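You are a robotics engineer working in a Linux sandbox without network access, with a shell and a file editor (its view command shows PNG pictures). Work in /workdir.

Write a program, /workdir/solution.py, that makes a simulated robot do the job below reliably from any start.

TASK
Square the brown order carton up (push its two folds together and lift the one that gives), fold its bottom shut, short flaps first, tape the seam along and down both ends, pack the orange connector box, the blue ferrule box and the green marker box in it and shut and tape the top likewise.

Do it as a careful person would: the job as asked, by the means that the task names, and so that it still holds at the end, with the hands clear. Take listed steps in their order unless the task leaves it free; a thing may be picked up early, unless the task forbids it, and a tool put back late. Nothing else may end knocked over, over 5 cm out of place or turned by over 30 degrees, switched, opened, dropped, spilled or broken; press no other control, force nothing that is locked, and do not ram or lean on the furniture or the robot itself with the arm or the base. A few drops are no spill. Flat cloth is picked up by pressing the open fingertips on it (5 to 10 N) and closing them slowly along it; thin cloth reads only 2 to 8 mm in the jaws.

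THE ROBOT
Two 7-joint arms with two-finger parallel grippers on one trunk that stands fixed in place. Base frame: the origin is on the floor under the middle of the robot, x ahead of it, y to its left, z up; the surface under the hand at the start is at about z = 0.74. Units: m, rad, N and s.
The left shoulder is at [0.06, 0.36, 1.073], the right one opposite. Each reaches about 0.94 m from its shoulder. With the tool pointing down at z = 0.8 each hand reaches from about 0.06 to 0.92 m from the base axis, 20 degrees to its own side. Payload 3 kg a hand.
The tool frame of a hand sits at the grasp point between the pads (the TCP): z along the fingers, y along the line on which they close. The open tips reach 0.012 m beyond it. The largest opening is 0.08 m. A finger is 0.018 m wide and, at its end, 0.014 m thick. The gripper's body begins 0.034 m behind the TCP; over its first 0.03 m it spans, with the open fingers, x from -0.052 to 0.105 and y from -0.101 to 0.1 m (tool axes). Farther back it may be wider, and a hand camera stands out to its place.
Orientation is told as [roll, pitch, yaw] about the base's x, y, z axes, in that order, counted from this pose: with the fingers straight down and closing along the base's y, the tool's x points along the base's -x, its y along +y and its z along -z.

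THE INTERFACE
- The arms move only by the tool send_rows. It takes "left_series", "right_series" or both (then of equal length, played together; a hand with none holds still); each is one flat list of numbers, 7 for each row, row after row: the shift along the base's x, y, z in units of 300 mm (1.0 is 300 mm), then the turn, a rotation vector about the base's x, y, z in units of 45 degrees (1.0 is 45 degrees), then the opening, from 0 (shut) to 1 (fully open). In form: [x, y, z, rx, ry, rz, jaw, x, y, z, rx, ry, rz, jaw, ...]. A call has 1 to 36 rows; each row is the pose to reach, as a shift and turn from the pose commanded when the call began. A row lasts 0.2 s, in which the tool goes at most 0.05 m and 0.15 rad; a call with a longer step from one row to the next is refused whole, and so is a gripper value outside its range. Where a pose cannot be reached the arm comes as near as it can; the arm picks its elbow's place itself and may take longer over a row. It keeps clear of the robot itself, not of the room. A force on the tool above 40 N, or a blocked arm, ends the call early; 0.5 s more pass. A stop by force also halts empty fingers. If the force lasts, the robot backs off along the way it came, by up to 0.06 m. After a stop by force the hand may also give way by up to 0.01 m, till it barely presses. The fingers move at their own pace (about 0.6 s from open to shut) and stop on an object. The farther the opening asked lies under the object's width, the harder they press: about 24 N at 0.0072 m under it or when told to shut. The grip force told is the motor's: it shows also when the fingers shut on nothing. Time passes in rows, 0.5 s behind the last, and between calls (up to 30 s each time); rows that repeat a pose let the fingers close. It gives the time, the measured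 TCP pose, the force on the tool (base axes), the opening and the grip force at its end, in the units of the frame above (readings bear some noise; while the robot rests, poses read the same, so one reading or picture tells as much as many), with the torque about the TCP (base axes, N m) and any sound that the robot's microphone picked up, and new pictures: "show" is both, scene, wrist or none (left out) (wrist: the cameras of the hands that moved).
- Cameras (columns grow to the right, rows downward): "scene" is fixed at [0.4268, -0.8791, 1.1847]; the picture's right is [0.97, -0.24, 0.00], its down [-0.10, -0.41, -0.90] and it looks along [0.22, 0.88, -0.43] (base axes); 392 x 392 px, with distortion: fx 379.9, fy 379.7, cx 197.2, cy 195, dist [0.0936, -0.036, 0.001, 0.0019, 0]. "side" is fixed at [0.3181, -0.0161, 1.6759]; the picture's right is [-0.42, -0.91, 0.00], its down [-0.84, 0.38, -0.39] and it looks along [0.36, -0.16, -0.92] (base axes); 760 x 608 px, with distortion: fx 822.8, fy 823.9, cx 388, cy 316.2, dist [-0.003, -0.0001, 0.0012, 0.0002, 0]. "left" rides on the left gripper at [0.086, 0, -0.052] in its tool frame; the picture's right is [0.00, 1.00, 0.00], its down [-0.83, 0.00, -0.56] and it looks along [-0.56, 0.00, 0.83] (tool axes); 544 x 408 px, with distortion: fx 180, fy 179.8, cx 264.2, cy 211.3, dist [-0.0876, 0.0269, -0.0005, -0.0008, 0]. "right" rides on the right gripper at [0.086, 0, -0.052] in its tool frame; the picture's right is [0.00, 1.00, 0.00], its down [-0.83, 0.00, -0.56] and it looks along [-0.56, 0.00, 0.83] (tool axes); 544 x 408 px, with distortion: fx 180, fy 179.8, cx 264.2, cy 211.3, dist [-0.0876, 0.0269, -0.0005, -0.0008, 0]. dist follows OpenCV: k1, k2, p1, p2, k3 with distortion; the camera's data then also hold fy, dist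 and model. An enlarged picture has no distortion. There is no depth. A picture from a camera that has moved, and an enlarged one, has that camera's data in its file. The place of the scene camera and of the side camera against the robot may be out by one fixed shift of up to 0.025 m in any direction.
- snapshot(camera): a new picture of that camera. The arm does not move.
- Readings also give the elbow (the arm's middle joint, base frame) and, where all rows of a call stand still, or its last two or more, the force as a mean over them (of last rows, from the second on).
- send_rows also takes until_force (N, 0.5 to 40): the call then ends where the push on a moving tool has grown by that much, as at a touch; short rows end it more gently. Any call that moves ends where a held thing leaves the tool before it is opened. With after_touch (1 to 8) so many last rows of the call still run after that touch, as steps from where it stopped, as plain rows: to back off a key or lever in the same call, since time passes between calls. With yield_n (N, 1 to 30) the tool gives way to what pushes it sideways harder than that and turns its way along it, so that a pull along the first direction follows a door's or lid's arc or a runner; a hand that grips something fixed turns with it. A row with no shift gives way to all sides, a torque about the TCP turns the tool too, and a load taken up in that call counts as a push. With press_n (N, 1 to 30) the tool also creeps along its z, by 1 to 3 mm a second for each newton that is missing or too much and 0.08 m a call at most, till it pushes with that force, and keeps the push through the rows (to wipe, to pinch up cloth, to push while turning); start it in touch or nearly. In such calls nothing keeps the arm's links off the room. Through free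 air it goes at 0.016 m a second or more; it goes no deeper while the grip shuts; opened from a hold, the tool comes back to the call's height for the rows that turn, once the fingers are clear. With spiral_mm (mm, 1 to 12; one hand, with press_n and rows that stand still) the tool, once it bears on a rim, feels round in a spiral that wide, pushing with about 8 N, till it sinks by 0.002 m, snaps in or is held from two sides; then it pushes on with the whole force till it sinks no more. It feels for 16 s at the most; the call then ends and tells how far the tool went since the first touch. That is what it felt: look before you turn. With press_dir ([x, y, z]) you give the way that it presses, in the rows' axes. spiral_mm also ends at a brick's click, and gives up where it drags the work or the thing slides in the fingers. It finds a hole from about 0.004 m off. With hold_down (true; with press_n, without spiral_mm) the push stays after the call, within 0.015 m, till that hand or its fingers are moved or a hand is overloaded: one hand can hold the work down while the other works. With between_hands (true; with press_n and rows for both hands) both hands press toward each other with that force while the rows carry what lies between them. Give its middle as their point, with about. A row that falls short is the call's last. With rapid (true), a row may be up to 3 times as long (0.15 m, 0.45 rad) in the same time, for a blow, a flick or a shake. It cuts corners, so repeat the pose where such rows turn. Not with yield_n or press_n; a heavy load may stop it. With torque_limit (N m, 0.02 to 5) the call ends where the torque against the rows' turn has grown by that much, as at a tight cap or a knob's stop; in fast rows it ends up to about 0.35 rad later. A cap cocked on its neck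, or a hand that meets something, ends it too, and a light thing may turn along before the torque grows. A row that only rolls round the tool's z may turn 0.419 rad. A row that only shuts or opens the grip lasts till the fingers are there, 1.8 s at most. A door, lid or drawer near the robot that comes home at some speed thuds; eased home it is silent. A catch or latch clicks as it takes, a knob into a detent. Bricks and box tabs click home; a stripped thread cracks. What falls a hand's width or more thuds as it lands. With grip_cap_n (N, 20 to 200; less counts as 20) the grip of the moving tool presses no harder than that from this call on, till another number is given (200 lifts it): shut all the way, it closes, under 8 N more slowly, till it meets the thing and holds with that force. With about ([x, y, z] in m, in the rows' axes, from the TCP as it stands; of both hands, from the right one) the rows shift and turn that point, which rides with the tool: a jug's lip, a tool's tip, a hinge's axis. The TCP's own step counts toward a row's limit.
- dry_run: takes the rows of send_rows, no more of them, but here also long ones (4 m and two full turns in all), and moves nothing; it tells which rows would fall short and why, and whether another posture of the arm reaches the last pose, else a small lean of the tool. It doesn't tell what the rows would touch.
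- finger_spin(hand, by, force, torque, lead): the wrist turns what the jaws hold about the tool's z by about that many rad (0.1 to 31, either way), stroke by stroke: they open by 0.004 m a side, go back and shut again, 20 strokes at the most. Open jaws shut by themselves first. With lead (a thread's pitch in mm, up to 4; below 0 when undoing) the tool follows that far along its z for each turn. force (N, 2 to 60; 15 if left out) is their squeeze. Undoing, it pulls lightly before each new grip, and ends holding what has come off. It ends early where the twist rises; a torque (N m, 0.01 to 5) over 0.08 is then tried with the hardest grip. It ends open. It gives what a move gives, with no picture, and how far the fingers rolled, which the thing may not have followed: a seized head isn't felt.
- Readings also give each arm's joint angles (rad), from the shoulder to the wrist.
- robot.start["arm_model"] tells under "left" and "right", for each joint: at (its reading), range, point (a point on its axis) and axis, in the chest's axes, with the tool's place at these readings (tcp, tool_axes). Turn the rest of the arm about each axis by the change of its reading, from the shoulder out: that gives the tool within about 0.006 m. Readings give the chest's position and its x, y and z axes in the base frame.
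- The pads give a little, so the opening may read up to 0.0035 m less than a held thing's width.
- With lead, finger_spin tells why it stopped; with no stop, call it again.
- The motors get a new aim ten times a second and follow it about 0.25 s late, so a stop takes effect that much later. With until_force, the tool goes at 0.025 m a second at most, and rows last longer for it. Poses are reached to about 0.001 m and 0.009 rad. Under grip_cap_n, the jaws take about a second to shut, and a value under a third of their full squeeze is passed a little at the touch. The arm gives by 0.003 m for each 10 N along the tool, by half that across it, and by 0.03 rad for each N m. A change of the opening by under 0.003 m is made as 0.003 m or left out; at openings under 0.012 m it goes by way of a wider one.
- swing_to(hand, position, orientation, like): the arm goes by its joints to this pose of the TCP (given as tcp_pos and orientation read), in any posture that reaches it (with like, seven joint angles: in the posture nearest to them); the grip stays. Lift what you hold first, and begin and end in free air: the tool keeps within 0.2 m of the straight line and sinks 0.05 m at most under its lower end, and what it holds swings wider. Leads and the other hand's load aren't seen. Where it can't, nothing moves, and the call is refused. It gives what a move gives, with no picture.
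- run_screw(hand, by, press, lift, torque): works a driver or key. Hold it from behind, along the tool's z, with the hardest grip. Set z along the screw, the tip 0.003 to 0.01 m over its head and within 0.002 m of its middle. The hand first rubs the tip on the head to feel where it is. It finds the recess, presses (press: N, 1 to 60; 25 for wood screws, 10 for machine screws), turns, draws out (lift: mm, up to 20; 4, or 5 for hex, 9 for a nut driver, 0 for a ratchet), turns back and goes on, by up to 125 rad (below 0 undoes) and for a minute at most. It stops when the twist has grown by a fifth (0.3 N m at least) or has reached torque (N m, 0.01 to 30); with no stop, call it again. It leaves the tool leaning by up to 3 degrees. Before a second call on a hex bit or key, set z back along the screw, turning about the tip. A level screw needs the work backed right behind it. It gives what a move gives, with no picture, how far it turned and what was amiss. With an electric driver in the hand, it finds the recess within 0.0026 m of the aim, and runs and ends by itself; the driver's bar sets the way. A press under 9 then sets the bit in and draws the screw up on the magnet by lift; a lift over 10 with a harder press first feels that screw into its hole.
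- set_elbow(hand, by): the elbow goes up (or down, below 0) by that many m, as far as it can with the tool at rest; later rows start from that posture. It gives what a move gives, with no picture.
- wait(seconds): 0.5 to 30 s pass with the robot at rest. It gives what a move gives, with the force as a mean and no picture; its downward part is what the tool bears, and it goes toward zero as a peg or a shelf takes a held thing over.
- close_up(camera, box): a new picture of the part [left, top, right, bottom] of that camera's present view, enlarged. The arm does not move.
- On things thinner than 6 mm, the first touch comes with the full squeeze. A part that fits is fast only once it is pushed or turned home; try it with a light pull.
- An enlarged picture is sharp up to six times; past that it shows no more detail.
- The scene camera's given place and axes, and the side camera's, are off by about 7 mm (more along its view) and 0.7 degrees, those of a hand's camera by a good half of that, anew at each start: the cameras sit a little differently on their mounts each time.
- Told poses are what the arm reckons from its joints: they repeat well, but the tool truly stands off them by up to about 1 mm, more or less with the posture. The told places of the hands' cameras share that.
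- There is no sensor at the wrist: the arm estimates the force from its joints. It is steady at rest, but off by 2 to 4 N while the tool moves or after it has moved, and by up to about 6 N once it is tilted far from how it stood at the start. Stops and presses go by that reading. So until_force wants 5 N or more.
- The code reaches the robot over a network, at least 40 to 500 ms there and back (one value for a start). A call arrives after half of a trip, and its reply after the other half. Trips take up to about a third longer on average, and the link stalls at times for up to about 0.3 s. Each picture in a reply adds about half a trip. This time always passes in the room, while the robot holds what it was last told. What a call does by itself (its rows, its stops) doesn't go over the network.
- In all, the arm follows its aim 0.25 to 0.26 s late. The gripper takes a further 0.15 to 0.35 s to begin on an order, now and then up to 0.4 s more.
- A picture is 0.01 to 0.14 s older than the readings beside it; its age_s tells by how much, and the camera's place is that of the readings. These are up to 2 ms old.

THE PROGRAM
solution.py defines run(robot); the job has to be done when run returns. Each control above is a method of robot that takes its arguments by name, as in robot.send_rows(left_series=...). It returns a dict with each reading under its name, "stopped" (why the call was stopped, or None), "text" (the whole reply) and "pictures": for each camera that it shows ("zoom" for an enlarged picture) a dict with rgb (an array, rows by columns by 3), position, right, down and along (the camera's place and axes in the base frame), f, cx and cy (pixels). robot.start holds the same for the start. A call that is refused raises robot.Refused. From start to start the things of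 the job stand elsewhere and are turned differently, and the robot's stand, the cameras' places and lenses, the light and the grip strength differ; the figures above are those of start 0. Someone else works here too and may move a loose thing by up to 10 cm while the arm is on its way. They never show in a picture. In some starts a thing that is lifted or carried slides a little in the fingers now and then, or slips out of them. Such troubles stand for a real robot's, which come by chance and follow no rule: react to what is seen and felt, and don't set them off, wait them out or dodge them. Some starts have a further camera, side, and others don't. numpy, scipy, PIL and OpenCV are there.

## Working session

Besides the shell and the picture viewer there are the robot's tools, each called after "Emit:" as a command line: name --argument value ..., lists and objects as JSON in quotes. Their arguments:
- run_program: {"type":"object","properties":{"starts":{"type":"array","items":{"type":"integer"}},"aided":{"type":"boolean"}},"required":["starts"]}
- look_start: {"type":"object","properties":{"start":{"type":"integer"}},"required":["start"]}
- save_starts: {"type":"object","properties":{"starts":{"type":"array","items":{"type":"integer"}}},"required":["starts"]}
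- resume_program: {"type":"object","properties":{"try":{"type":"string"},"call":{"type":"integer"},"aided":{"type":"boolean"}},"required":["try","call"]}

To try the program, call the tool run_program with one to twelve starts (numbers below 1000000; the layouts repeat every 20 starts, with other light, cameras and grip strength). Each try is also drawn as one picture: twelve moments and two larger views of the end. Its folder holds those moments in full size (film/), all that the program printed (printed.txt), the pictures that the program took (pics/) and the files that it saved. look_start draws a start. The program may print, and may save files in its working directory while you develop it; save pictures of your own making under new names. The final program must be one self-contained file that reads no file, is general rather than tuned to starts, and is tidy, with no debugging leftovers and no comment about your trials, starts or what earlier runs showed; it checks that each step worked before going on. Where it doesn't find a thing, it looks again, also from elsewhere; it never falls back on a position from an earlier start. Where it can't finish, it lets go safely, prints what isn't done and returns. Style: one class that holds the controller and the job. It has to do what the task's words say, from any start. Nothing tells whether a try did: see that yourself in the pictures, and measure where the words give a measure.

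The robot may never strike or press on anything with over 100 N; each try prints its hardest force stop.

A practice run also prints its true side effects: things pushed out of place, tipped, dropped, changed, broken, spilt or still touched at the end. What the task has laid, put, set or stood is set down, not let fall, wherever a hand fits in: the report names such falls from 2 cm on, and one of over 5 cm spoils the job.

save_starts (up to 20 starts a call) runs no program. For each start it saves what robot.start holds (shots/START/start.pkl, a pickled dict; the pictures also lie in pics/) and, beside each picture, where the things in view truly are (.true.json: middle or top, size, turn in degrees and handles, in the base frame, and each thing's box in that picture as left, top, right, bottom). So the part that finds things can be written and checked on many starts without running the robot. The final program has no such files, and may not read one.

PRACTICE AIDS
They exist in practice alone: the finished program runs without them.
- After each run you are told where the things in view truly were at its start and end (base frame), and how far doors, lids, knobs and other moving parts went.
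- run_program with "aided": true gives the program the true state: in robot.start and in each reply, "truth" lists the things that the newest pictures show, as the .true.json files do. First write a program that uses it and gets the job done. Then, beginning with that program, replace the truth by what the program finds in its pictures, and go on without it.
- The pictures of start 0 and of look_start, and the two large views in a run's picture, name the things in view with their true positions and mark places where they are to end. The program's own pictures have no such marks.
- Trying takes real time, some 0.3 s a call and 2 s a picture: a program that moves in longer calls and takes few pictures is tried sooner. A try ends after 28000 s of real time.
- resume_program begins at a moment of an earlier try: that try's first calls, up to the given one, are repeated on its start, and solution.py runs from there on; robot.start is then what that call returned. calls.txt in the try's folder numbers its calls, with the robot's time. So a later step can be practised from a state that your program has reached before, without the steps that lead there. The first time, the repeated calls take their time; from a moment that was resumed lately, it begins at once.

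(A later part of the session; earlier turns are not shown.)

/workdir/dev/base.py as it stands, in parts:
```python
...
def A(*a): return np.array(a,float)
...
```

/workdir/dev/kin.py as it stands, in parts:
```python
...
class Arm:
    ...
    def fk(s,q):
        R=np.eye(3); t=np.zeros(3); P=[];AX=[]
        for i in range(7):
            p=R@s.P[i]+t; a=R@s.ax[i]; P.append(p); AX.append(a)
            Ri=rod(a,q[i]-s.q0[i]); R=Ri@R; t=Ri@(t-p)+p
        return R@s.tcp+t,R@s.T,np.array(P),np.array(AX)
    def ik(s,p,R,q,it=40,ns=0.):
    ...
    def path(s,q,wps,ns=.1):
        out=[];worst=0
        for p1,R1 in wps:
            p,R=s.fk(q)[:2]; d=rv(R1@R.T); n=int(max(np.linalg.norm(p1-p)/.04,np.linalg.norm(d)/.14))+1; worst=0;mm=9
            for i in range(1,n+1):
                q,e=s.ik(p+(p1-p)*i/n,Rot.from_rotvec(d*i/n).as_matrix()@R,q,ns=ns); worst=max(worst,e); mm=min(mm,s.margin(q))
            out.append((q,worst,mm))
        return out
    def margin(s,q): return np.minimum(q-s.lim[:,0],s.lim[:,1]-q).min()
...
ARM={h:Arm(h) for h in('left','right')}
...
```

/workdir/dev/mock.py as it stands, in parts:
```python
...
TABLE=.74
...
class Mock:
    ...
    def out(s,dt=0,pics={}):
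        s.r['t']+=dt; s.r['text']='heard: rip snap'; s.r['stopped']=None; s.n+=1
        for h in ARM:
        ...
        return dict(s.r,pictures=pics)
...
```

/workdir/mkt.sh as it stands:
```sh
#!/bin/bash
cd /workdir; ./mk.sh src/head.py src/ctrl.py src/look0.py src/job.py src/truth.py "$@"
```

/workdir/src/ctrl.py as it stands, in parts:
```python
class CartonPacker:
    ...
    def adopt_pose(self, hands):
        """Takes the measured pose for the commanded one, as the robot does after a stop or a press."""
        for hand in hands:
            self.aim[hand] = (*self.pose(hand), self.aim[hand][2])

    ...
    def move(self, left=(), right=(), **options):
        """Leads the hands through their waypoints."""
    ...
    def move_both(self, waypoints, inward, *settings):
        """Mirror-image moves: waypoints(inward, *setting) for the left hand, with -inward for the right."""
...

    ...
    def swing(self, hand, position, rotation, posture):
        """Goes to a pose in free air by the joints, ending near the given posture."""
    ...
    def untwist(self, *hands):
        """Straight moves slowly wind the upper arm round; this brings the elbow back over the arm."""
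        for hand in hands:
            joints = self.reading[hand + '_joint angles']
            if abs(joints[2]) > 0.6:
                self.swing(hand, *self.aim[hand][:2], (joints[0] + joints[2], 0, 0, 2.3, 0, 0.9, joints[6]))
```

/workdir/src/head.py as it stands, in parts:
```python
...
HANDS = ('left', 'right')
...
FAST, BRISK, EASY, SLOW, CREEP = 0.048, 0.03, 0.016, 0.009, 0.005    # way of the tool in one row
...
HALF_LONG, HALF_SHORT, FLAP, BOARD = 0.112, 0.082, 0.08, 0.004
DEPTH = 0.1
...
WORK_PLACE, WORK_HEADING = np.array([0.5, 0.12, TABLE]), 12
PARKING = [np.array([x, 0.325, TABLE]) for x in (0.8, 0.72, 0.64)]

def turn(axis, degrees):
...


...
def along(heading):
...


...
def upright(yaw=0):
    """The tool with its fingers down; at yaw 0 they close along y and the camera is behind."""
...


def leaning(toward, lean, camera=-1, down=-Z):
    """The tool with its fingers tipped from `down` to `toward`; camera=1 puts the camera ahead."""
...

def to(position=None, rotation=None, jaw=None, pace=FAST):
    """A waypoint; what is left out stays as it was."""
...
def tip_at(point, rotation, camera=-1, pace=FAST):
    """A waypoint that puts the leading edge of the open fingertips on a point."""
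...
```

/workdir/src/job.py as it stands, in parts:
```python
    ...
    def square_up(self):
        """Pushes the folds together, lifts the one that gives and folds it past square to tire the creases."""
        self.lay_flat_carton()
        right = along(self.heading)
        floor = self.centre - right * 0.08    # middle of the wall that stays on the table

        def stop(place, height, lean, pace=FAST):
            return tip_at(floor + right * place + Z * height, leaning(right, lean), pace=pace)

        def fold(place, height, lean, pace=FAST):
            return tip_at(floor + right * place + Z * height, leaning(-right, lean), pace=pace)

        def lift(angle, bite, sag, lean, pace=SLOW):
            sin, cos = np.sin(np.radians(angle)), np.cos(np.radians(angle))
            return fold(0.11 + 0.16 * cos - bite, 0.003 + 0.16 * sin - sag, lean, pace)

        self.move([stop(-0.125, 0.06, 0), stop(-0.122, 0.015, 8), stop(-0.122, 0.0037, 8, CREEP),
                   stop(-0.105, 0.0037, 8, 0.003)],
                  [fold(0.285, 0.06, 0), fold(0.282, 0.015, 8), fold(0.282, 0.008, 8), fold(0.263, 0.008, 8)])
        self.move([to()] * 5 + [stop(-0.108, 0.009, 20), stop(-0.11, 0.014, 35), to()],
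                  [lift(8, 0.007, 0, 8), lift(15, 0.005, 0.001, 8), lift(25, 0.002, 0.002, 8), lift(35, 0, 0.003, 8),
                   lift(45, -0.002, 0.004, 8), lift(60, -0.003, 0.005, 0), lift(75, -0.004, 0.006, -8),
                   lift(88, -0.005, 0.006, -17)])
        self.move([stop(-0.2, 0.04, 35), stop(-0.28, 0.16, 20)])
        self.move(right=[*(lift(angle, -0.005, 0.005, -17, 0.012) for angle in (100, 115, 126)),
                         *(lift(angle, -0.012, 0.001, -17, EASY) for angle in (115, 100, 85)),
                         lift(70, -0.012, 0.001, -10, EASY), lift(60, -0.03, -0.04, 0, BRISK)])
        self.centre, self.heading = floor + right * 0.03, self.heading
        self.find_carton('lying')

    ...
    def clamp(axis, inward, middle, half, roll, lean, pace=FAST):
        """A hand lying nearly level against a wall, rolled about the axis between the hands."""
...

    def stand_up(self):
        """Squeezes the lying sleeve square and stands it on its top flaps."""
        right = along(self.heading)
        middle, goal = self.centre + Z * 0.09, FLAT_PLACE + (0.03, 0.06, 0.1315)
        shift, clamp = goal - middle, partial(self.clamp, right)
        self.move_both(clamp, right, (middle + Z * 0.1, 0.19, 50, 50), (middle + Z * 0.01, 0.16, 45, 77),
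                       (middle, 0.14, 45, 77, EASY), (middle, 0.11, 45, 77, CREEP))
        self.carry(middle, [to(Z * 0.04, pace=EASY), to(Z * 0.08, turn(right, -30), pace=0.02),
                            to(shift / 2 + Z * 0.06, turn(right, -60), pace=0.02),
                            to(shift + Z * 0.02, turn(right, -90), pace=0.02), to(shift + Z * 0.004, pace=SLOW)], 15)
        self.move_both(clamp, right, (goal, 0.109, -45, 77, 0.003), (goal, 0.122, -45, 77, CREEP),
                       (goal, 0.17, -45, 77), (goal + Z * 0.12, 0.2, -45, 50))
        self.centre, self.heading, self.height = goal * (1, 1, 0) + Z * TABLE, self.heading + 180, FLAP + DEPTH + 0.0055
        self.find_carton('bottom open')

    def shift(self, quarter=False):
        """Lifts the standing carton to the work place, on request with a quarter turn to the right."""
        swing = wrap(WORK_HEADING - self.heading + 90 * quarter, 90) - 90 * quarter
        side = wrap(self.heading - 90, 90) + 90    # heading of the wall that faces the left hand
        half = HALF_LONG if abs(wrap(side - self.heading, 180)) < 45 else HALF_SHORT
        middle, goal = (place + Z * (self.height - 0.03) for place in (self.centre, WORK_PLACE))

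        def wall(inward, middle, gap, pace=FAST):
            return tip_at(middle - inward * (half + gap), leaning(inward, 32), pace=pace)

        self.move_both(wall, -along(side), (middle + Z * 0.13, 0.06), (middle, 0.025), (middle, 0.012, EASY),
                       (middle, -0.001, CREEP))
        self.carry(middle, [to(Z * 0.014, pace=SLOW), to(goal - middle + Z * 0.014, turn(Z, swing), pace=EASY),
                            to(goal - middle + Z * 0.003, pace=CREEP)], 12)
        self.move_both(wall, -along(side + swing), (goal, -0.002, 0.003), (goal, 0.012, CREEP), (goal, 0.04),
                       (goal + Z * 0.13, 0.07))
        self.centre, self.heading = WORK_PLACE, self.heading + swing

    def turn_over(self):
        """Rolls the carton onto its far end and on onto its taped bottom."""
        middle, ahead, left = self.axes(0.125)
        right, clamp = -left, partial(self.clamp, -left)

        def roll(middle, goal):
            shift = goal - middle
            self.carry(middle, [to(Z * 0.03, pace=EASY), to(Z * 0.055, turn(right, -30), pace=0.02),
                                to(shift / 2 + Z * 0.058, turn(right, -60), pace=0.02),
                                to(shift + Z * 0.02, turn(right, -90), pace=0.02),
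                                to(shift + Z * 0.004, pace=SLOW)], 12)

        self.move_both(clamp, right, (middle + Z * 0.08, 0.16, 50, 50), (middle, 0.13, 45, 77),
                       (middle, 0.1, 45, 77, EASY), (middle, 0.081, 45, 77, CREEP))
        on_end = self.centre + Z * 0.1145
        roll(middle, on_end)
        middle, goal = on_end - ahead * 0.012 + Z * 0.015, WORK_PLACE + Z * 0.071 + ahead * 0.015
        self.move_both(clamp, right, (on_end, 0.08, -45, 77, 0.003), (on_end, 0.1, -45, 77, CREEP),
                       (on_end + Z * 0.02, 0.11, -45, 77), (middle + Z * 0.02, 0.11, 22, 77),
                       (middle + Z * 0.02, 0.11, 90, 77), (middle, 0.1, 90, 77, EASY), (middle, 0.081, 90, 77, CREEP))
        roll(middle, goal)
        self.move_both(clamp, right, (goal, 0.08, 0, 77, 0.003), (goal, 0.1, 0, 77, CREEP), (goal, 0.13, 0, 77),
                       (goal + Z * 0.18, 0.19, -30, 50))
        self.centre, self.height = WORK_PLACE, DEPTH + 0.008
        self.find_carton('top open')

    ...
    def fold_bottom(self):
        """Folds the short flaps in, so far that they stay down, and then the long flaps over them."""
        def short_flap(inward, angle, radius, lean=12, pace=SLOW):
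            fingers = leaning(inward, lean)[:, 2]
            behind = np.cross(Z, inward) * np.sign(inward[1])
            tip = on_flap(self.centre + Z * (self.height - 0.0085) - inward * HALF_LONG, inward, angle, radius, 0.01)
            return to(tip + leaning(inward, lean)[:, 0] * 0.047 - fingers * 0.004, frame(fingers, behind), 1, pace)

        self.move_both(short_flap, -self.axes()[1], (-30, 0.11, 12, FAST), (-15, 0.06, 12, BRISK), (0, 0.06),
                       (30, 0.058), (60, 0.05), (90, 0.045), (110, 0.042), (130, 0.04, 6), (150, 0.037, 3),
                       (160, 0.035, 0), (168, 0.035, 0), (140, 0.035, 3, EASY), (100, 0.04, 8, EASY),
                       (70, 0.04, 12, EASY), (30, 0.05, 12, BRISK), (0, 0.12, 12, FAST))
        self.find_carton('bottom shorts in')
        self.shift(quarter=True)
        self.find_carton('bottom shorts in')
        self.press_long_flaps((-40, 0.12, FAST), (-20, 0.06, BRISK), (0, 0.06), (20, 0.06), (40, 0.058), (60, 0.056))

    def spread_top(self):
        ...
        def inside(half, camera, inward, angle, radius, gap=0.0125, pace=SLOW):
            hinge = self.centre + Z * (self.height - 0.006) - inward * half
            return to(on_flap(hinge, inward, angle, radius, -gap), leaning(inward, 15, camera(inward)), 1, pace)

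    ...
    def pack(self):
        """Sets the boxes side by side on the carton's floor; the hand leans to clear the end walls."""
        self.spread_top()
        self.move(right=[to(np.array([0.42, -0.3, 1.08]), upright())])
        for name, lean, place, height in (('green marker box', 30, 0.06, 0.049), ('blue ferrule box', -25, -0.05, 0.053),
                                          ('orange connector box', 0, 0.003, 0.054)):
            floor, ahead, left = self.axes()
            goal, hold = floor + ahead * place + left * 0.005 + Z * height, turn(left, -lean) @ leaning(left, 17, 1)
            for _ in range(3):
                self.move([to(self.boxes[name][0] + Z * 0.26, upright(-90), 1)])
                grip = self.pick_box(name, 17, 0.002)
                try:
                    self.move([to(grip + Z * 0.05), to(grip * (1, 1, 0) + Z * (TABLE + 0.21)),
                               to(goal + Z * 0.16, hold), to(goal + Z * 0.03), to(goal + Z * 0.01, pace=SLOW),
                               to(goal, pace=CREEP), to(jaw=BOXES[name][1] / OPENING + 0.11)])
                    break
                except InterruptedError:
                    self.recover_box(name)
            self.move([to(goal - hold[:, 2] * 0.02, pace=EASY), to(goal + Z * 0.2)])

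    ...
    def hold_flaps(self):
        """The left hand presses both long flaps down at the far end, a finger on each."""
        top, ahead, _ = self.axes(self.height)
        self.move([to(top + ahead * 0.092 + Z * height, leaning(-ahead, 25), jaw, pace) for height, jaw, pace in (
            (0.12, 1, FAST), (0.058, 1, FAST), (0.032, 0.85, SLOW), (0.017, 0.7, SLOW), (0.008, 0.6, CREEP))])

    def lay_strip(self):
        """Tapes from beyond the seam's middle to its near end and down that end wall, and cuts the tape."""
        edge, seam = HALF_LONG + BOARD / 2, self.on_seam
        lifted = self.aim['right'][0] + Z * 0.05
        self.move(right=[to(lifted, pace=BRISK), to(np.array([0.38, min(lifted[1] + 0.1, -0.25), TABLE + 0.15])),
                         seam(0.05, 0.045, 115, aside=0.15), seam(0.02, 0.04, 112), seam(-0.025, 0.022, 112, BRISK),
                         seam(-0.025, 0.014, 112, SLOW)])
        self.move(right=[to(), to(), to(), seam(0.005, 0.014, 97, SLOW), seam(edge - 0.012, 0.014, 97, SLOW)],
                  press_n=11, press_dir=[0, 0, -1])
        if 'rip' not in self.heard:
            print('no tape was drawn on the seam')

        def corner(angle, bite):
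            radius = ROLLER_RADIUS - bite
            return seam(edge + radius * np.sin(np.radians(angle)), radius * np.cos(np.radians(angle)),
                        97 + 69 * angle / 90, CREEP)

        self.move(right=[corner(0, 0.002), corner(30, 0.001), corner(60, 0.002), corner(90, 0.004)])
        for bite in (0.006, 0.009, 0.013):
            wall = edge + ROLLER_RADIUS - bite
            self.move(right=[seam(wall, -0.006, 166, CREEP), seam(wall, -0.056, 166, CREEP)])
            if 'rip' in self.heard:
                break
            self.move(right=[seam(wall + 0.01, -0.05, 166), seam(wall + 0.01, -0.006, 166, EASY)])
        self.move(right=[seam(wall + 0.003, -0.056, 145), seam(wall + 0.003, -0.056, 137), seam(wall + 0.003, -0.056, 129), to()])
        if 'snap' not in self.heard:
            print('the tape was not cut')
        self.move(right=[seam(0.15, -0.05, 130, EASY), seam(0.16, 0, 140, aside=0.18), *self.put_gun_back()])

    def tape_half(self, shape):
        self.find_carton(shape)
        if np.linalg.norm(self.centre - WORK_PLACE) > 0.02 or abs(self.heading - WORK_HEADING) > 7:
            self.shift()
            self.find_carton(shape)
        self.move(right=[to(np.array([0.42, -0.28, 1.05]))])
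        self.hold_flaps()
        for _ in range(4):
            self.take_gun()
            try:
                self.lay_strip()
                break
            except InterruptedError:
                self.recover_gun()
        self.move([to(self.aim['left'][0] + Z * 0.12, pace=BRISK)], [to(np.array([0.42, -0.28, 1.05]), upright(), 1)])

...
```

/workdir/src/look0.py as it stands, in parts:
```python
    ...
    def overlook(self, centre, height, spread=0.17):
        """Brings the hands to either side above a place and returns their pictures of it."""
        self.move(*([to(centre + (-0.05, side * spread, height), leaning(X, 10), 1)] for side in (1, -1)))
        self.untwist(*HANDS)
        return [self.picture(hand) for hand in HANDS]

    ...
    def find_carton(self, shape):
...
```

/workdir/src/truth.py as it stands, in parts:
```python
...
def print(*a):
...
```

```bash
cd /workdir; python - <<'E'
s=open('src/job.py').read()
s=s.replace("""            return tip_at(middle - inward * (half + gap), leaning(inward, 32), pace=pace)

        self.move_both(wall, -along(side), (middle + Z * 0.13, 0.06), (middle, 0.025), (middle, 0.012, EASY),
                       (middle, -0.001, CREEP))""","""            return tip_at(middle - inward * (half + gap), leaning(inward, 14), pace=pace)

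        self.move_both(wall, -along(side), (middle + Z * 0.09, 0.03), (middle, 0.02, BRISK), (middle, -0.001, CREEP))""")
s=s.replace("""(goal, 0.012, CREEP), (goal, 0.04),
                       (goal + Z * 0.13, 0.07))""","""(goal, 0.016, CREEP),
                       (goal + Z * 0.11, 0.025))""")
s=s.replace("(self.height - 0.03) for place","(self.height - 0.024) for place")
s=s.replace("""        self.shift(quarter=True)
        self.find_carton('bottom shorts in')
""","""        self.turn_by_flap()
        self.find_carton('bottom shorts in')
""")
s=s.replace("""    def shift(self, quarter=False):""","""    def turn_by_flap(self):
        \"\"\"Takes the carton by its far long flap, which still stands up, and turns it to the work place.\"\"\"
        def flap(part, rise, pace):
            heading = self.heading + (WORK_HEADING - self.heading) * part + 90 * side
            centre = self.centre + (WORK_PLACE - self.centre) * part
            return to(centre + along(heading) * HALF_SHORT + Z * (self.height + FLAP - 0.022 + rise),
                      upright(heading - 90 * side), pace=pace)

        side = -1
        self.move([to(*flap(0, 0.06, FAST)[:2], 0.6), flap(0, 0, BRISK), to(jaw=0)], [to(REST)])
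        self.move([flap(0, 0.003, FAST), *(flap(part, 0.003, EASY) for part in (0.25, 0.5, 0.75, 1)), flap(1, 0, FAST),
                   to(jaw=0.6), flap(1, 0.06, FAST)])
        self.centre, self.heading = WORK_PLACE, WORK_HEADING

    def shift(self, quarter=False):""")
s=s.replace("WORK_PLACE + Z * 0.071 + ahead * 0.015","PACK_PLACE + Z * 0.071 + ahead * 0.015").replace("self.centre, self.height = WORK_PLACE, DEPTH + 0.008","self.centre, self.height = PACK_PLACE, DEPTH + 0.008")
s=s.replace("leaning(-ahead, 25), jaw, pace)","leaning(-ahead, 42), jaw, pace)").replace("top + ahead * 0.092 + Z * height","top + ahead * 0.098 + Z * height")
s=s.replace("seam(0.15, -0.05, 130, EASY), seam(0.16, 0, 140, aside=0.18),","seam(0.15, -0.05, 130, EASY), seam(0.15, 0.01, 105), seam(0.08, 0.02, 120, aside=0.17),")
s=s.replace("to(np.array([0.42, -0.28, 1.05]))","to(REST)").replace("np.array([0.42, -0.28, 1.05])","REST").replace("np.array([0.42, -0.3, 1.08])","REST")
s=s.replace("leaning(inward, 15, camera(inward))","leaning(inward, 22, camera(inward))")
open('src/job.py','w').write(s)
s=open('src/head.py').read()
s=s.replace("PARKING =","PACK_PLACE = np.array([0.465, 0.11, TABLE])\nREST = np.array([0.45, -0.28, 1.08])    # where the right hand waits\nPARKING =")
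open('src/head.py','w').write(s)
s=open('src/ctrl.py').read().replace("abs(joints[2]) > 0.6","abs(joints[2]) > 0.4")
open('src/ctrl.py','w').write(s)
E
./mkt.sh; python dev/mock.py 17 | cut -c1-150;  V=turn_over python dev/mock.py 17 | grep '^#' | cut -c1-150
```

```text
mock 17: calls 225, t 608 swings 14 
park_box left elbow 0.161 L17 #10 row 13 [ 0.2 1.1 -0.3 1.3 0.3 0.9 -1.7]
pick_box left margin 0.014 L17 #15 row 8 [ 0.9 -0.3 -0.6 3. -0.5 0.4 0.1] [0.33 0.22 0.87]
park_box left margin 0.016 L17 #18 row 1 [ 1.2 -0. -0.8 3. -0.1 0.1 -0.1] [0.33 0.22 0.82]
find_flat_carton right margin 0.103 L17 #19 row 9 [ 0.3 -0.5 -0.4 2.9 -0.3 0.7 -1.4] [ 0.38 -0.37 0.94]
lay_flat_carton right margin 0.027 L17 #23 row 2 [ 0.4 -0.2 -0.4 3. -0.2 0.3 -1.3] [ 0.37 -0.35 0.84]
square_up left table -0.002 L17 #29 row 24 cam
overlook left mast 0.006 L17 #73 row 0 fore
fold_bottom arms 0.027 L17 #43 row 29 body body
turn_by_flap left margin 0.034 L17 #47 row 10 [ 0.6 0.2 -0.2 1.9 0. 1. 2. ] [0.58 0.08 1.04]
lay_strip right margin 0.104 L17 #214 row 4 [ 0.5 -0.4 -0.9 2.9 -0.6 0.6 0.3] [ 0.38 -0.41 0.89]
lay_strip spheres -0.026 L17 #65 row 5 fore tail
lay_strip arms -0.019 L17 #64 row 23 fore fing
turn_over left margin 0.064 L17 #112 row 11 [ 1.4 -1.4 -1.5 3. 0.8 -0.5 -0. ] [0.46 0.29 0.95]
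turn_over left elbow 0.025 L17 #114 row 30 [ 1.5 -1.6 -2. 2.7 0.7 0.1 -1.1]
roll left elbow 0.032 L17 #115 row 0 [ 1.5 -1.6 -1.9 2.7 0.8 0.1 -1.1]
roll right leaf 0.020 L17 #113 row 15 17 l7
turn_over right leaf 0.015 L17 #114 row 5 17 l7
roll left margin 0.117 L17 #115 row 0 [ 1.5 -1.6 -1.9 2.7 0.8 0.1 -1.1] [0.47 0.21 0.88]
spread_top spheres 0.021 L17 #122 row 15 wr- wr+
spread_top arms 0.026 L17 #124 row 10 fore wrist
pick_box left elbow 0.143 L17 #134 row 6 [ 0.5 1.1 -0.6 1.2 0.3 0.9 -1.5]
pack left elbow 0.158 L17 #135 row 0 [ 0.5 1.1 -0.6 1.3 0.3 0.9 -1.5]
fold_top spheres 0.026 L17 #159 row 23 l7 wr+
shift spheres 0.018 L17 #167 row 1 wr- wr+
shift arms 0.024 L17 #191 row 12 fore wrist
#112 turn_over l[ 1.6 -1.4 -1.9  2.7  0.8  0.1 -0.3] r[ 1.   0.7 -0.6  2.1  2.   1.5 -0.3]
#113 roll<turn_over l[ 1.9 -0.9 -2.1  2.5  1.   0.8  1.3] r[ 0.8  0.8 -0.5  1.9  1.7  1.7  1.3]
#114 turn_over l[ 1.5 -1.6 -2.   2.7  0.7  0.1 -1.1] r[ 1.   0.7 -0.6  2.2  2.2  1.7 -1.1]
#115 roll<turn_over l[ 1.9 -1.1 -2.1  2.6  1.1  0.5  0.3] r[ 0.9  0.8 -0.5  2.1  1.9  1.6  0.4]
#116 turn_over l[ 0.9 -0.3 -1.1  2.6  0.7  1.2  1.5] r[ 1.   0.4 -0.9  2.   1.1  1.6  1.3]
```

```bash
cd /workdir; V=tape_half python dev/mock.py 17 | grep '^#' | cut -c1-150 | head -12; V=hold_fl python dev/mock.py 17 | grep '^#'; cat > dev/s6.py <<'E'
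import warnings; warnings.simplefilter("ignore")
import sys; sys.path.insert(0,'/workdir/dev')
from kin import *
J={}; exec(open('/workdir/src/head.py').read(),J); leaning,along,turn,tip_at=J['leaning'],J['along'],J['turn'],J['tip_at']
def circle(h,p,R,q0):
    q,e=ARM[h].ik(p,R,np.array(q0,float),it=200); out=[]
    for sg in(1,-1):
        qq=q.copy(); prev=None
        for k in range(14):
            pp,RR,P,AX=ARM[h].fk(qq); Jm=np.r_[np.cross(AX,pp-P).T,AX.T]; n=np.linalg.svd(Jm)[2][-1]
            n=n*sg if prev is None else n*np.sign(n@prev); prev=n
            if k%2==0 and(k or sg>0): out.append((sg*k,qq.round(1),round(ARM[h].margin(qq),2),P[3].round(2),P[4].round(2)))
            qq,e=ARM[h].ik(p,R,qq+n*.25)
            if e>1e-3 or ARM[h].margin(qq)<.01: break
    for o in sorted(out,key=lambda o:o[0]): print(*o)
if __name__=='__main__':
    W=A(.5,.12,.74); ah=along(12)
    print('hold'); circle('left',W+Z*.19+ah*.098,leaning(-ah,42),[.3,0,0,2,0,.5,-2.8])
    r=-along(102)
    for roll in(45,90):
        print('clamp',roll); p,R,_,_=tip_at(W+Z*.125-r*.081,leaning(r,77,1,turn(r,roll)@-Z),1); circle('left',p,R,[.3,.5,-.3,2.3,1.6,1.5,-.5])
E
python dev/s6.py
```

```text
#57 tape_half<tape r[ 0.9 -0.7 -0.6  2.6 -0.5  1.   0.6]
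#58 hold_flaps<tape_half l[ 0.9  0.7 -0.9  1.4  0.7  2.  -2.8]
#59 hold_flaps<tape_half l[ 0.8  0.8 -0.8  1.4  0.7  1.9 -3. ]
#64 lay_strip<tape_half r[ 2.5 -0.8 -1.7  2.1  1.3  0.6  0.5]
#65 lay_strip<tape_half r[ 2.3 -0.8 -1.4  2.3  1.5  0.6  0.6]
#66 lay_strip<tape_half r[ 2.2 -0.8 -1.3  2.7  2.   0.6 -0.7]
#67 lay_strip<tape_half r[ 2.3 -0.7 -1.4  2.8  2.1  0.8 -1.3]
#68 lay_strip<tape_half r[ 2.5 -0.7 -1.7  2.7  2.   0.9 -1.4]
#69 lay_strip<tape_half r[ 2.3 -0.8 -1.5  2.6  1.8  0.6 -0.5]
#70 lay_strip<tape_half r[ 0.7 -0.3 -1.2  2.8 -0.6  0.6  0. ]
#71 tape_half<tape l[ 0.8  0.7 -0.8  1.3  0.7  2.1 -2.9] r[ 0.8 -0.6 -0.6  2.5 -0.3  1.1  0.5]
#93 tape_half<tape r[ 0.5 -0.6 -0.3  2.6 -0.3  0.9  0.4]
#58 hold_flaps<tape_half l[ 0.9  0.7 -0.9  1.4  0.7  2.  -2.8]
#59 hold_flaps<tape_half l[ 0.8  0.8 -0.8  1.4  0.7  1.9 -3. ]
#94 hold_flaps<tape_half l[ 0.6  0.6 -0.5  1.4  0.6  1.9 -2.7]
#95 hold_flaps<tape_half l[ 0.6  0.7 -0.5  1.4  0.6  1.8 -2.9]
#172 hold_flaps<tape_half l[ 0.5  0.6 -0.4  1.5  0.5  1.8 -2.7]
#173 hold_flaps<tape_half l[ 0.5  0.8 -0.3  1.5  0.5  1.6 -2.9]
#208 hold_flaps<tape_half l[ 0.6  0.6 -0.4  1.5  0.5  1.8 -2.7]
#209 hold_flaps<tape_half l[ 0.5  0.8 -0.4  1.5  0.5  1.6 -2.9]
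hold
-12 [ 1.1  1.7 -1.8  1.4  1.7  2.5 -3.2] 0.05 [0.29 0.12 1.06] [0.67 0.15 1.14]
-10 [ 1.1  1.4 -1.6  1.4  1.4  2.3 -3.2] 0.29 [0.28 0.12 1.12] [0.67 0.15 1.14]
-8 [ 1.1  1.2 -1.3  1.4  1.1  2.1 -3.2] 0.48 [0.28 0.14 1.17] [0.67 0.15 1.14]
-6 [ 1.   1.  -1.   1.4  0.9  2.  -3.1] 0.58 [0.28 0.17 1.22] [0.67 0.16 1.14]
-4 [ 0.8  0.8 -0.7  1.4  0.7  1.8 -3. ] 0.69 [0.29 0.21 1.25] [0.67 0.17 1.14]
-2 [ 0.5  0.7 -0.3  1.5  0.5  1.7 -2.8] 0.8 [0.3  0.25 1.27] [0.66 0.18 1.14]
0 [ 0.3  0.7  0.   1.5  0.3  1.7 -2.7] 0.92 [0.31 0.29 1.27] [0.67 0.19 1.14]
2 [-0.   0.7  0.4  1.5  0.1  1.6 -2.6] 1.03 [0.32 0.33 1.27] [0.67 0.2  1.13]
4 [-0.3  0.8  0.7  1.5 -0.1  1.6 -2.5] 0.93 [0.33 0.38 1.25] [0.67 0.21 1.13]
6 [-0.4  1.   1.   1.5 -0.3  1.7 -2.3] 0.75 [0.35 0.42 1.22] [0.67 0.22 1.12]
8 [-0.6  1.2  1.3  1.4 -0.6  1.8 -2.1] 0.52 [0.36 0.45 1.16] [0.68 0.23 1.12]
10 [-0.6  1.5  1.6  1.4 -0.8  1.9 -2. ] 0.25 [0.37 0.47 1.1 ] [0.69 0.24 1.11]
clamp 45
-12 [-1.4  1.2  1.2  2.6  1.3  0.4 -0.6] 0.44 [0.18 0.65 1.17] [0.4  0.38 0.98]
-10 [-1.3  0.9  1.1  2.6  1.5  0.6 -0.7] 0.46 [0.21 0.6  1.24] [0.41 0.39 0.98]
-8 [-1.1  0.6  1.   2.6  1.6  0.9 -0.7] 0.46 [0.23 0.53 1.3 ] [0.41 0.39 0.98]
-6 [-0.8  0.5  0.7  2.6  1.7  1.1 -0.7] 0.45 [0.24 0.46 1.33] [0.4  0.39 0.98]
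-4 [-0.4  0.4  0.4  2.6  1.8  1.2 -0.6] 0.45 [0.24 0.42 1.34] [0.4  0.39 0.98]
-2 [-0.1  0.4  0.   2.6  1.8  1.4 -0.6] 0.44 [0.25 0.38 1.34] [0.4  0.39 0.98]
0 [ 0.3  0.4 -0.3  2.6  1.9  1.5 -0.6] 0.44 [0.25 0.34 1.34] [0.4  0.38 0.98]
2 [ 0.6  0.4 -0.6  2.6  2.   1.6 -0.5] 0.43 [0.25 0.29 1.33] [0.39 0.38 0.98]
4 [ 0.9  0.6 -0.9  2.6  2.1  1.8 -0.5] 0.41 [0.25 0.23 1.31] [0.39 0.38 0.98]
6 [ 1.1  0.8 -1.1  2.7  2.2  2.  -0.4] 0.38 [0.23 0.16 1.26] [0.38 0.38 0.97]
8 [ 1.3  1.1 -1.2  2.7  2.5  2.2 -0.2] 0.35 [0.21 0.09 1.19] [0.37 0.37 0.96]
10 [ 1.4  1.3 -1.2  2.7  2.8  2.3  0.1] 0.07 [0.18 0.06 1.11] [0.35 0.37 0.95]
clamp 90
-12 [-1.5  1.3  1.2  2.6  1.3  0.4 -1.5] 0.44 [0.16 0.66 1.13] [0.39 0.4  0.95]
-10 [-1.3  1.   1.1  2.6  1.5  0.7 -1.6] 0.46 [0.2  0.62 1.21] [0.4  0.4  0.95]
-8 [-1.1  0.7  0.9  2.6  1.6  1.  -1.6] 0.46 [0.23 0.55 1.27] [0.4  0.4  0.95]
-6 [-0.8  0.6  0.7  2.6  1.7  1.2 -1.5] 0.46 [0.25 0.49 1.31] [0.4  0.4  0.95]
-4 [-0.5  0.5  0.3  2.6  1.8  1.4 -1.5] 0.45 [0.26 0.43 1.32] [0.39 0.4  0.95]
-2 [-0.1  0.4  0.   2.6  1.9  1.5 -1.5] 0.44 [0.27 0.39 1.32] [0.39 0.4  0.95]
0 [ 0.2  0.5 -0.3  2.6  2.   1.7 -1.4] 0.43 [0.27 0.34 1.32] [0.39 0.4  0.95]
2 [ 0.6  0.5 -0.6  2.6  2.1  1.8 -1.4] 0.42 [0.27 0.29 1.31] [0.38 0.39 0.95]
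4 [ 0.9  0.7 -0.9  2.6  2.2  2.  -1.3] 0.4 [0.26 0.22 1.28] [0.38 0.39 0.95]
6 [ 1.1  0.9 -1.   2.7  2.4  2.2 -1.1] 0.37 [0.25 0.15 1.23] [0.36 0.39 0.94]
8 [ 1.3  1.1 -1.1  2.7  2.7  2.3 -0.9] 0.15 [0.22 0.09 1.17] [0.35 0.38 0.93]
```

```bash
cd /workdir; python - <<'E'
s=open('src/job.py').read()
s=s.replace("""        self.move([to(top + ahead * 0.098 + Z * height, leaning(-ahead, 42), jaw, pace) for height, jaw, pace in (
            (0.12, 1, FAST), (0.058, 1, FAST),""","""        self.swing('left', top + ahead * 0.098 + Z * 0.17, leaning(-ahead, 42), ELBOW_OUT)
        self.move([to(top + ahead * 0.098 + Z * height, None, jaw, pace) for height, jaw, pace in (
            (0.058, 1, FAST),""")
s=s.replace("""    def stand_up(self):""","""    def level_hands(self, axis, middle):
        \"\"\"Brings both hands, lying nearly level, to either side above a point.\"\"\"
        for hand, side in zip(HANDS, (1, -1)):
            self.swing(hand, *self.clamp(axis, side * axis, middle + Z * 0.1, 0.19, 45, 65)[:2], LEVEL_HAND)

    def stand_up(self):""")
s=s.replace("""        self.move_both(clamp, right, (middle + Z * 0.1, 0.19, 50, 50), (middle + Z * 0.01, 0.16, 45, 77),""","""        self.level_hands(right, middle)
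        self.move_both(clamp, right, (middle + Z * 0.01, 0.16, 45, 77),""")
s=s.replace("""        self.move_both(clamp, right, (middle + Z * 0.08, 0.16, 50, 50), (middle, 0.13, 45, 77),""","""        self.level_hands(right, middle)
        self.move_both(clamp, right, (middle, 0.13, 45, 77),""")
s=s.replace("on_end = self.centre + Z * 0.1145","on_end = PACK_PLACE + Z * 0.1145")
s=s.replace("""        self.move([to(*flap(0, 0.06, FAST)[:2], 0.6), flap(0, 0, BRISK), to(jaw=0)], [to(REST)])""","""        self.move([to(*flap(0, 0.06, FAST)[:2], 0.6), flap(0, 0, BRISK), to(jaw=0)], [to(REST)])""")
s=s.replace("""            heading = self.heading + (WORK_HEADING - self.heading) * part + 90 * side
            centre = self.centre + (WORK_PLACE - self.centre) * part
            return to(centre + along(heading) * HALF_SHORT + Z * (self.height + FLAP - 0.022 + rise),
                      upright(heading - 90 * side), pace=pace)

        side = -1
""","""            heading = self.heading + (WORK_HEADING - self.heading) * part
            centre = self.centre + (WORK_PLACE - self.centre) * part
            return to(centre + along(heading + 90) * HALF_SHORT + Z * (self.height + FLAP - 0.022 + rise),
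                      upright(heading - 180), pace=pace)

""").replace("by its far long flap","by its near long flap")
s=s.replace("to(np.array([0.38, min(","to(np.array([0.4, min(")
open('src/job.py','w').write(s)
s=open('src/head.py').read()
s=s.replace("PARKING =","""ELBOW_OUT = (-0.2, 0.8, 0.6, 1.5, 0.0, 1.6, -2.5)    # joint angles, the same for either arm
LEVEL_HAND = (0.3, 0.4, -0.2, 2.4, 1.8, 1.4, -0.5)
PARKING =""")
open('src/head.py','w').write(s)
E
./mkt.sh; python dev/mock.py 17 3 9 13 10 19 0 14 16 1| cut -c1-150
```

```text
mock 17: calls 229, t 609 swings 21 
mock 3: calls 229, t 604 swings 21 
mock 9: calls 228, t 611 swings 20 
mock 13: calls 232, t 614 swings 24 
mock 10: calls 234, t 620 swings 22 
mock 19: calls 238, t 628 swings 26 
mock 0: calls 229, t 615 swings 21 
mock 14: calls 232, t 620 swings 24 
mock 16: calls 229, t 615 swings 21 
mock 1: calls 229, t 611 swings 21 
park_box left elbow 0.161 L17 #10 row 13 [ 0.2 1.1 -0.3 1.3 0.3 0.9 -1.7]
pick_box left margin 0.005 L13 #11 row 9 [-0.4 -0.4 0.8 3. 0.6 0.5 -2.8] [0.35 0.31 0.87]
park_box left margin 0.016 L17 #18 row 1 [ 1.2 -0. -0.8 3. -0.1 0.1 -0.1] [0.33 0.22 0.82]
find_flat_carton right margin 0.103 L17 #19 row 9 [ 0.3 -0.5 -0.4 2.9 -0.3 0.7 -1.4] [ 0.38 -0.37 0.94]
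lay_flat_carton right margin 0.027 L17 #23 row 2 [ 0.4 -0.2 -0.4 3. -0.2 0.3 -1.3] [ 0.37 -0.35 0.84]
square_up left table -0.002 L10 #33 row 24 cam
overlook left mast 0.004 L0 #31 row 10 fore
fold_bottom arms 0.027 L17 #44 row 29 body body
lay_strip spheres 0.010 L0 #218 row 5 wr- body
shift arms 0.025 L13 #81 row 12 fore wrist
turn_over right leaf 0.025 L17 #121 row 6 17 body
spread_top arms 0.020 L17 #127 row 10 fore wrist
pick_box left elbow 0.136 L19 #150 row 6 [ 0.6 1.2 -0.7 1.2 0.4 0.9 -1.6]
pack left elbow 0.151 L19 #151 row 0 [ 0.6 1.1 -0.7 1.3 0.4 1. -1.6]
fold_top spheres 0.026 L17 #162 row 23 l7 wr+
shift spheres 0.018 L17 #170 row 1 wr- wr+
overlook left margin 0.028 L10 #36 row 9 [-2.5 0.6 2.8 2.7 -0.3 0.8 0.4] [0.42 0.25 1.06]
lay_strip right margin 0.040 L3 #108 row 22 [ 0.4 -0.4 -0.9 3. -0.7 0.5 0.1] [ 0.35 -0.44 0.87]
lay_strip right elbow 0.142 L13 #186 row 11 [ 2.6 -1.2 -2. 2.6 1.8 0.5 -1.7]
overlook right margin 0.112 L13 #83 row 7 [ 2.8 0.3 -1.9 2.3 0.2 0.8 0.6] [0.41 0.04 1.05]
lay_flat_carton spheres 0.010 L10 #22 row 8 l7 wr+
```

```bash
cd /workdir; python - <<'E'
s=open('src/job.py').read()
s=s.replace("leaning(-ahead, 42), ELBOW_OUT","leaning(-ahead, 45), ELBOW_OUT")
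s=s.replace("stop(-0.11, 0.014, 35), to()]","stop(-0.11, 0.015, 33), to()]").replace("stop(-0.2, 0.04, 35), stop(-0.28, 0.16, 20)","stop(-0.2, 0.05, 30), stop(-0.25, 0.18, 10)")
s=s.replace("""(on_end, 0.1, -45, 77, CREEP),
                       (on_end + Z * 0.02""","""(on_end, 0.1, -45, 77, CREEP))
        self.adopt_pose(HANDS)
        self.move_both(clamp, right, (on_end + Z * 0.02""")
open('src/job.py','w').write(s)
s=open('src/look0.py').read()
s=s.replace("        self.untwist(*HANDS)\n","        self.adopt_pose(HANDS)\n        self.untwist(*HANDS)\n")
open('src/look0.py','w').write(s)
E
./mkt.sh; python dev/mock.py 17 12 | cut -c1-150 | grep -v elbow
```

```text
mock 17: calls 230, t 610 swings 21 
mock 12: calls 230, t 611 swings 21 
pick_box left margin 0.014 L17 #15 row 8 [ 0.9 -0.3 -0.6 3. -0.5 0.4 0.1] [0.33 0.22 0.87]
park_box left margin 0.016 L17 #18 row 1 [ 1.2 -0. -0.8 3. -0.1 0.1 -0.1] [0.33 0.22 0.82]
find_flat_carton right margin 0.103 L17 #19 row 9 [ 0.3 -0.5 -0.4 2.9 -0.3 0.7 -1.4] [ 0.38 -0.37 0.94]
lay_flat_carton right margin 0.027 L17 #23 row 2 [ 0.4 -0.2 -0.4 3. -0.2 0.3 -1.3] [ 0.37 -0.35 0.84]
square_up left table 0.004 L12 #28 row 24 cam
fold_bottom arms 0.027 L17 #44 row 29 body body
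lay_strip spheres 0.018 L12 #219 row 5 wr- body
shift arms 0.025 L12 #79 row 12 fore wrist
turn_over right leaf 0.025 L17 #122 row 6 17 body
spread_top arms 0.020 L17 #128 row 10 fore wrist
fold_top spheres 0.026 L17 #163 row 23 l7 wr+
shift spheres 0.018 L17 #171 row 1 wr- wr+
overlook left mast 0.009 L12 #31 row 10 fore
```

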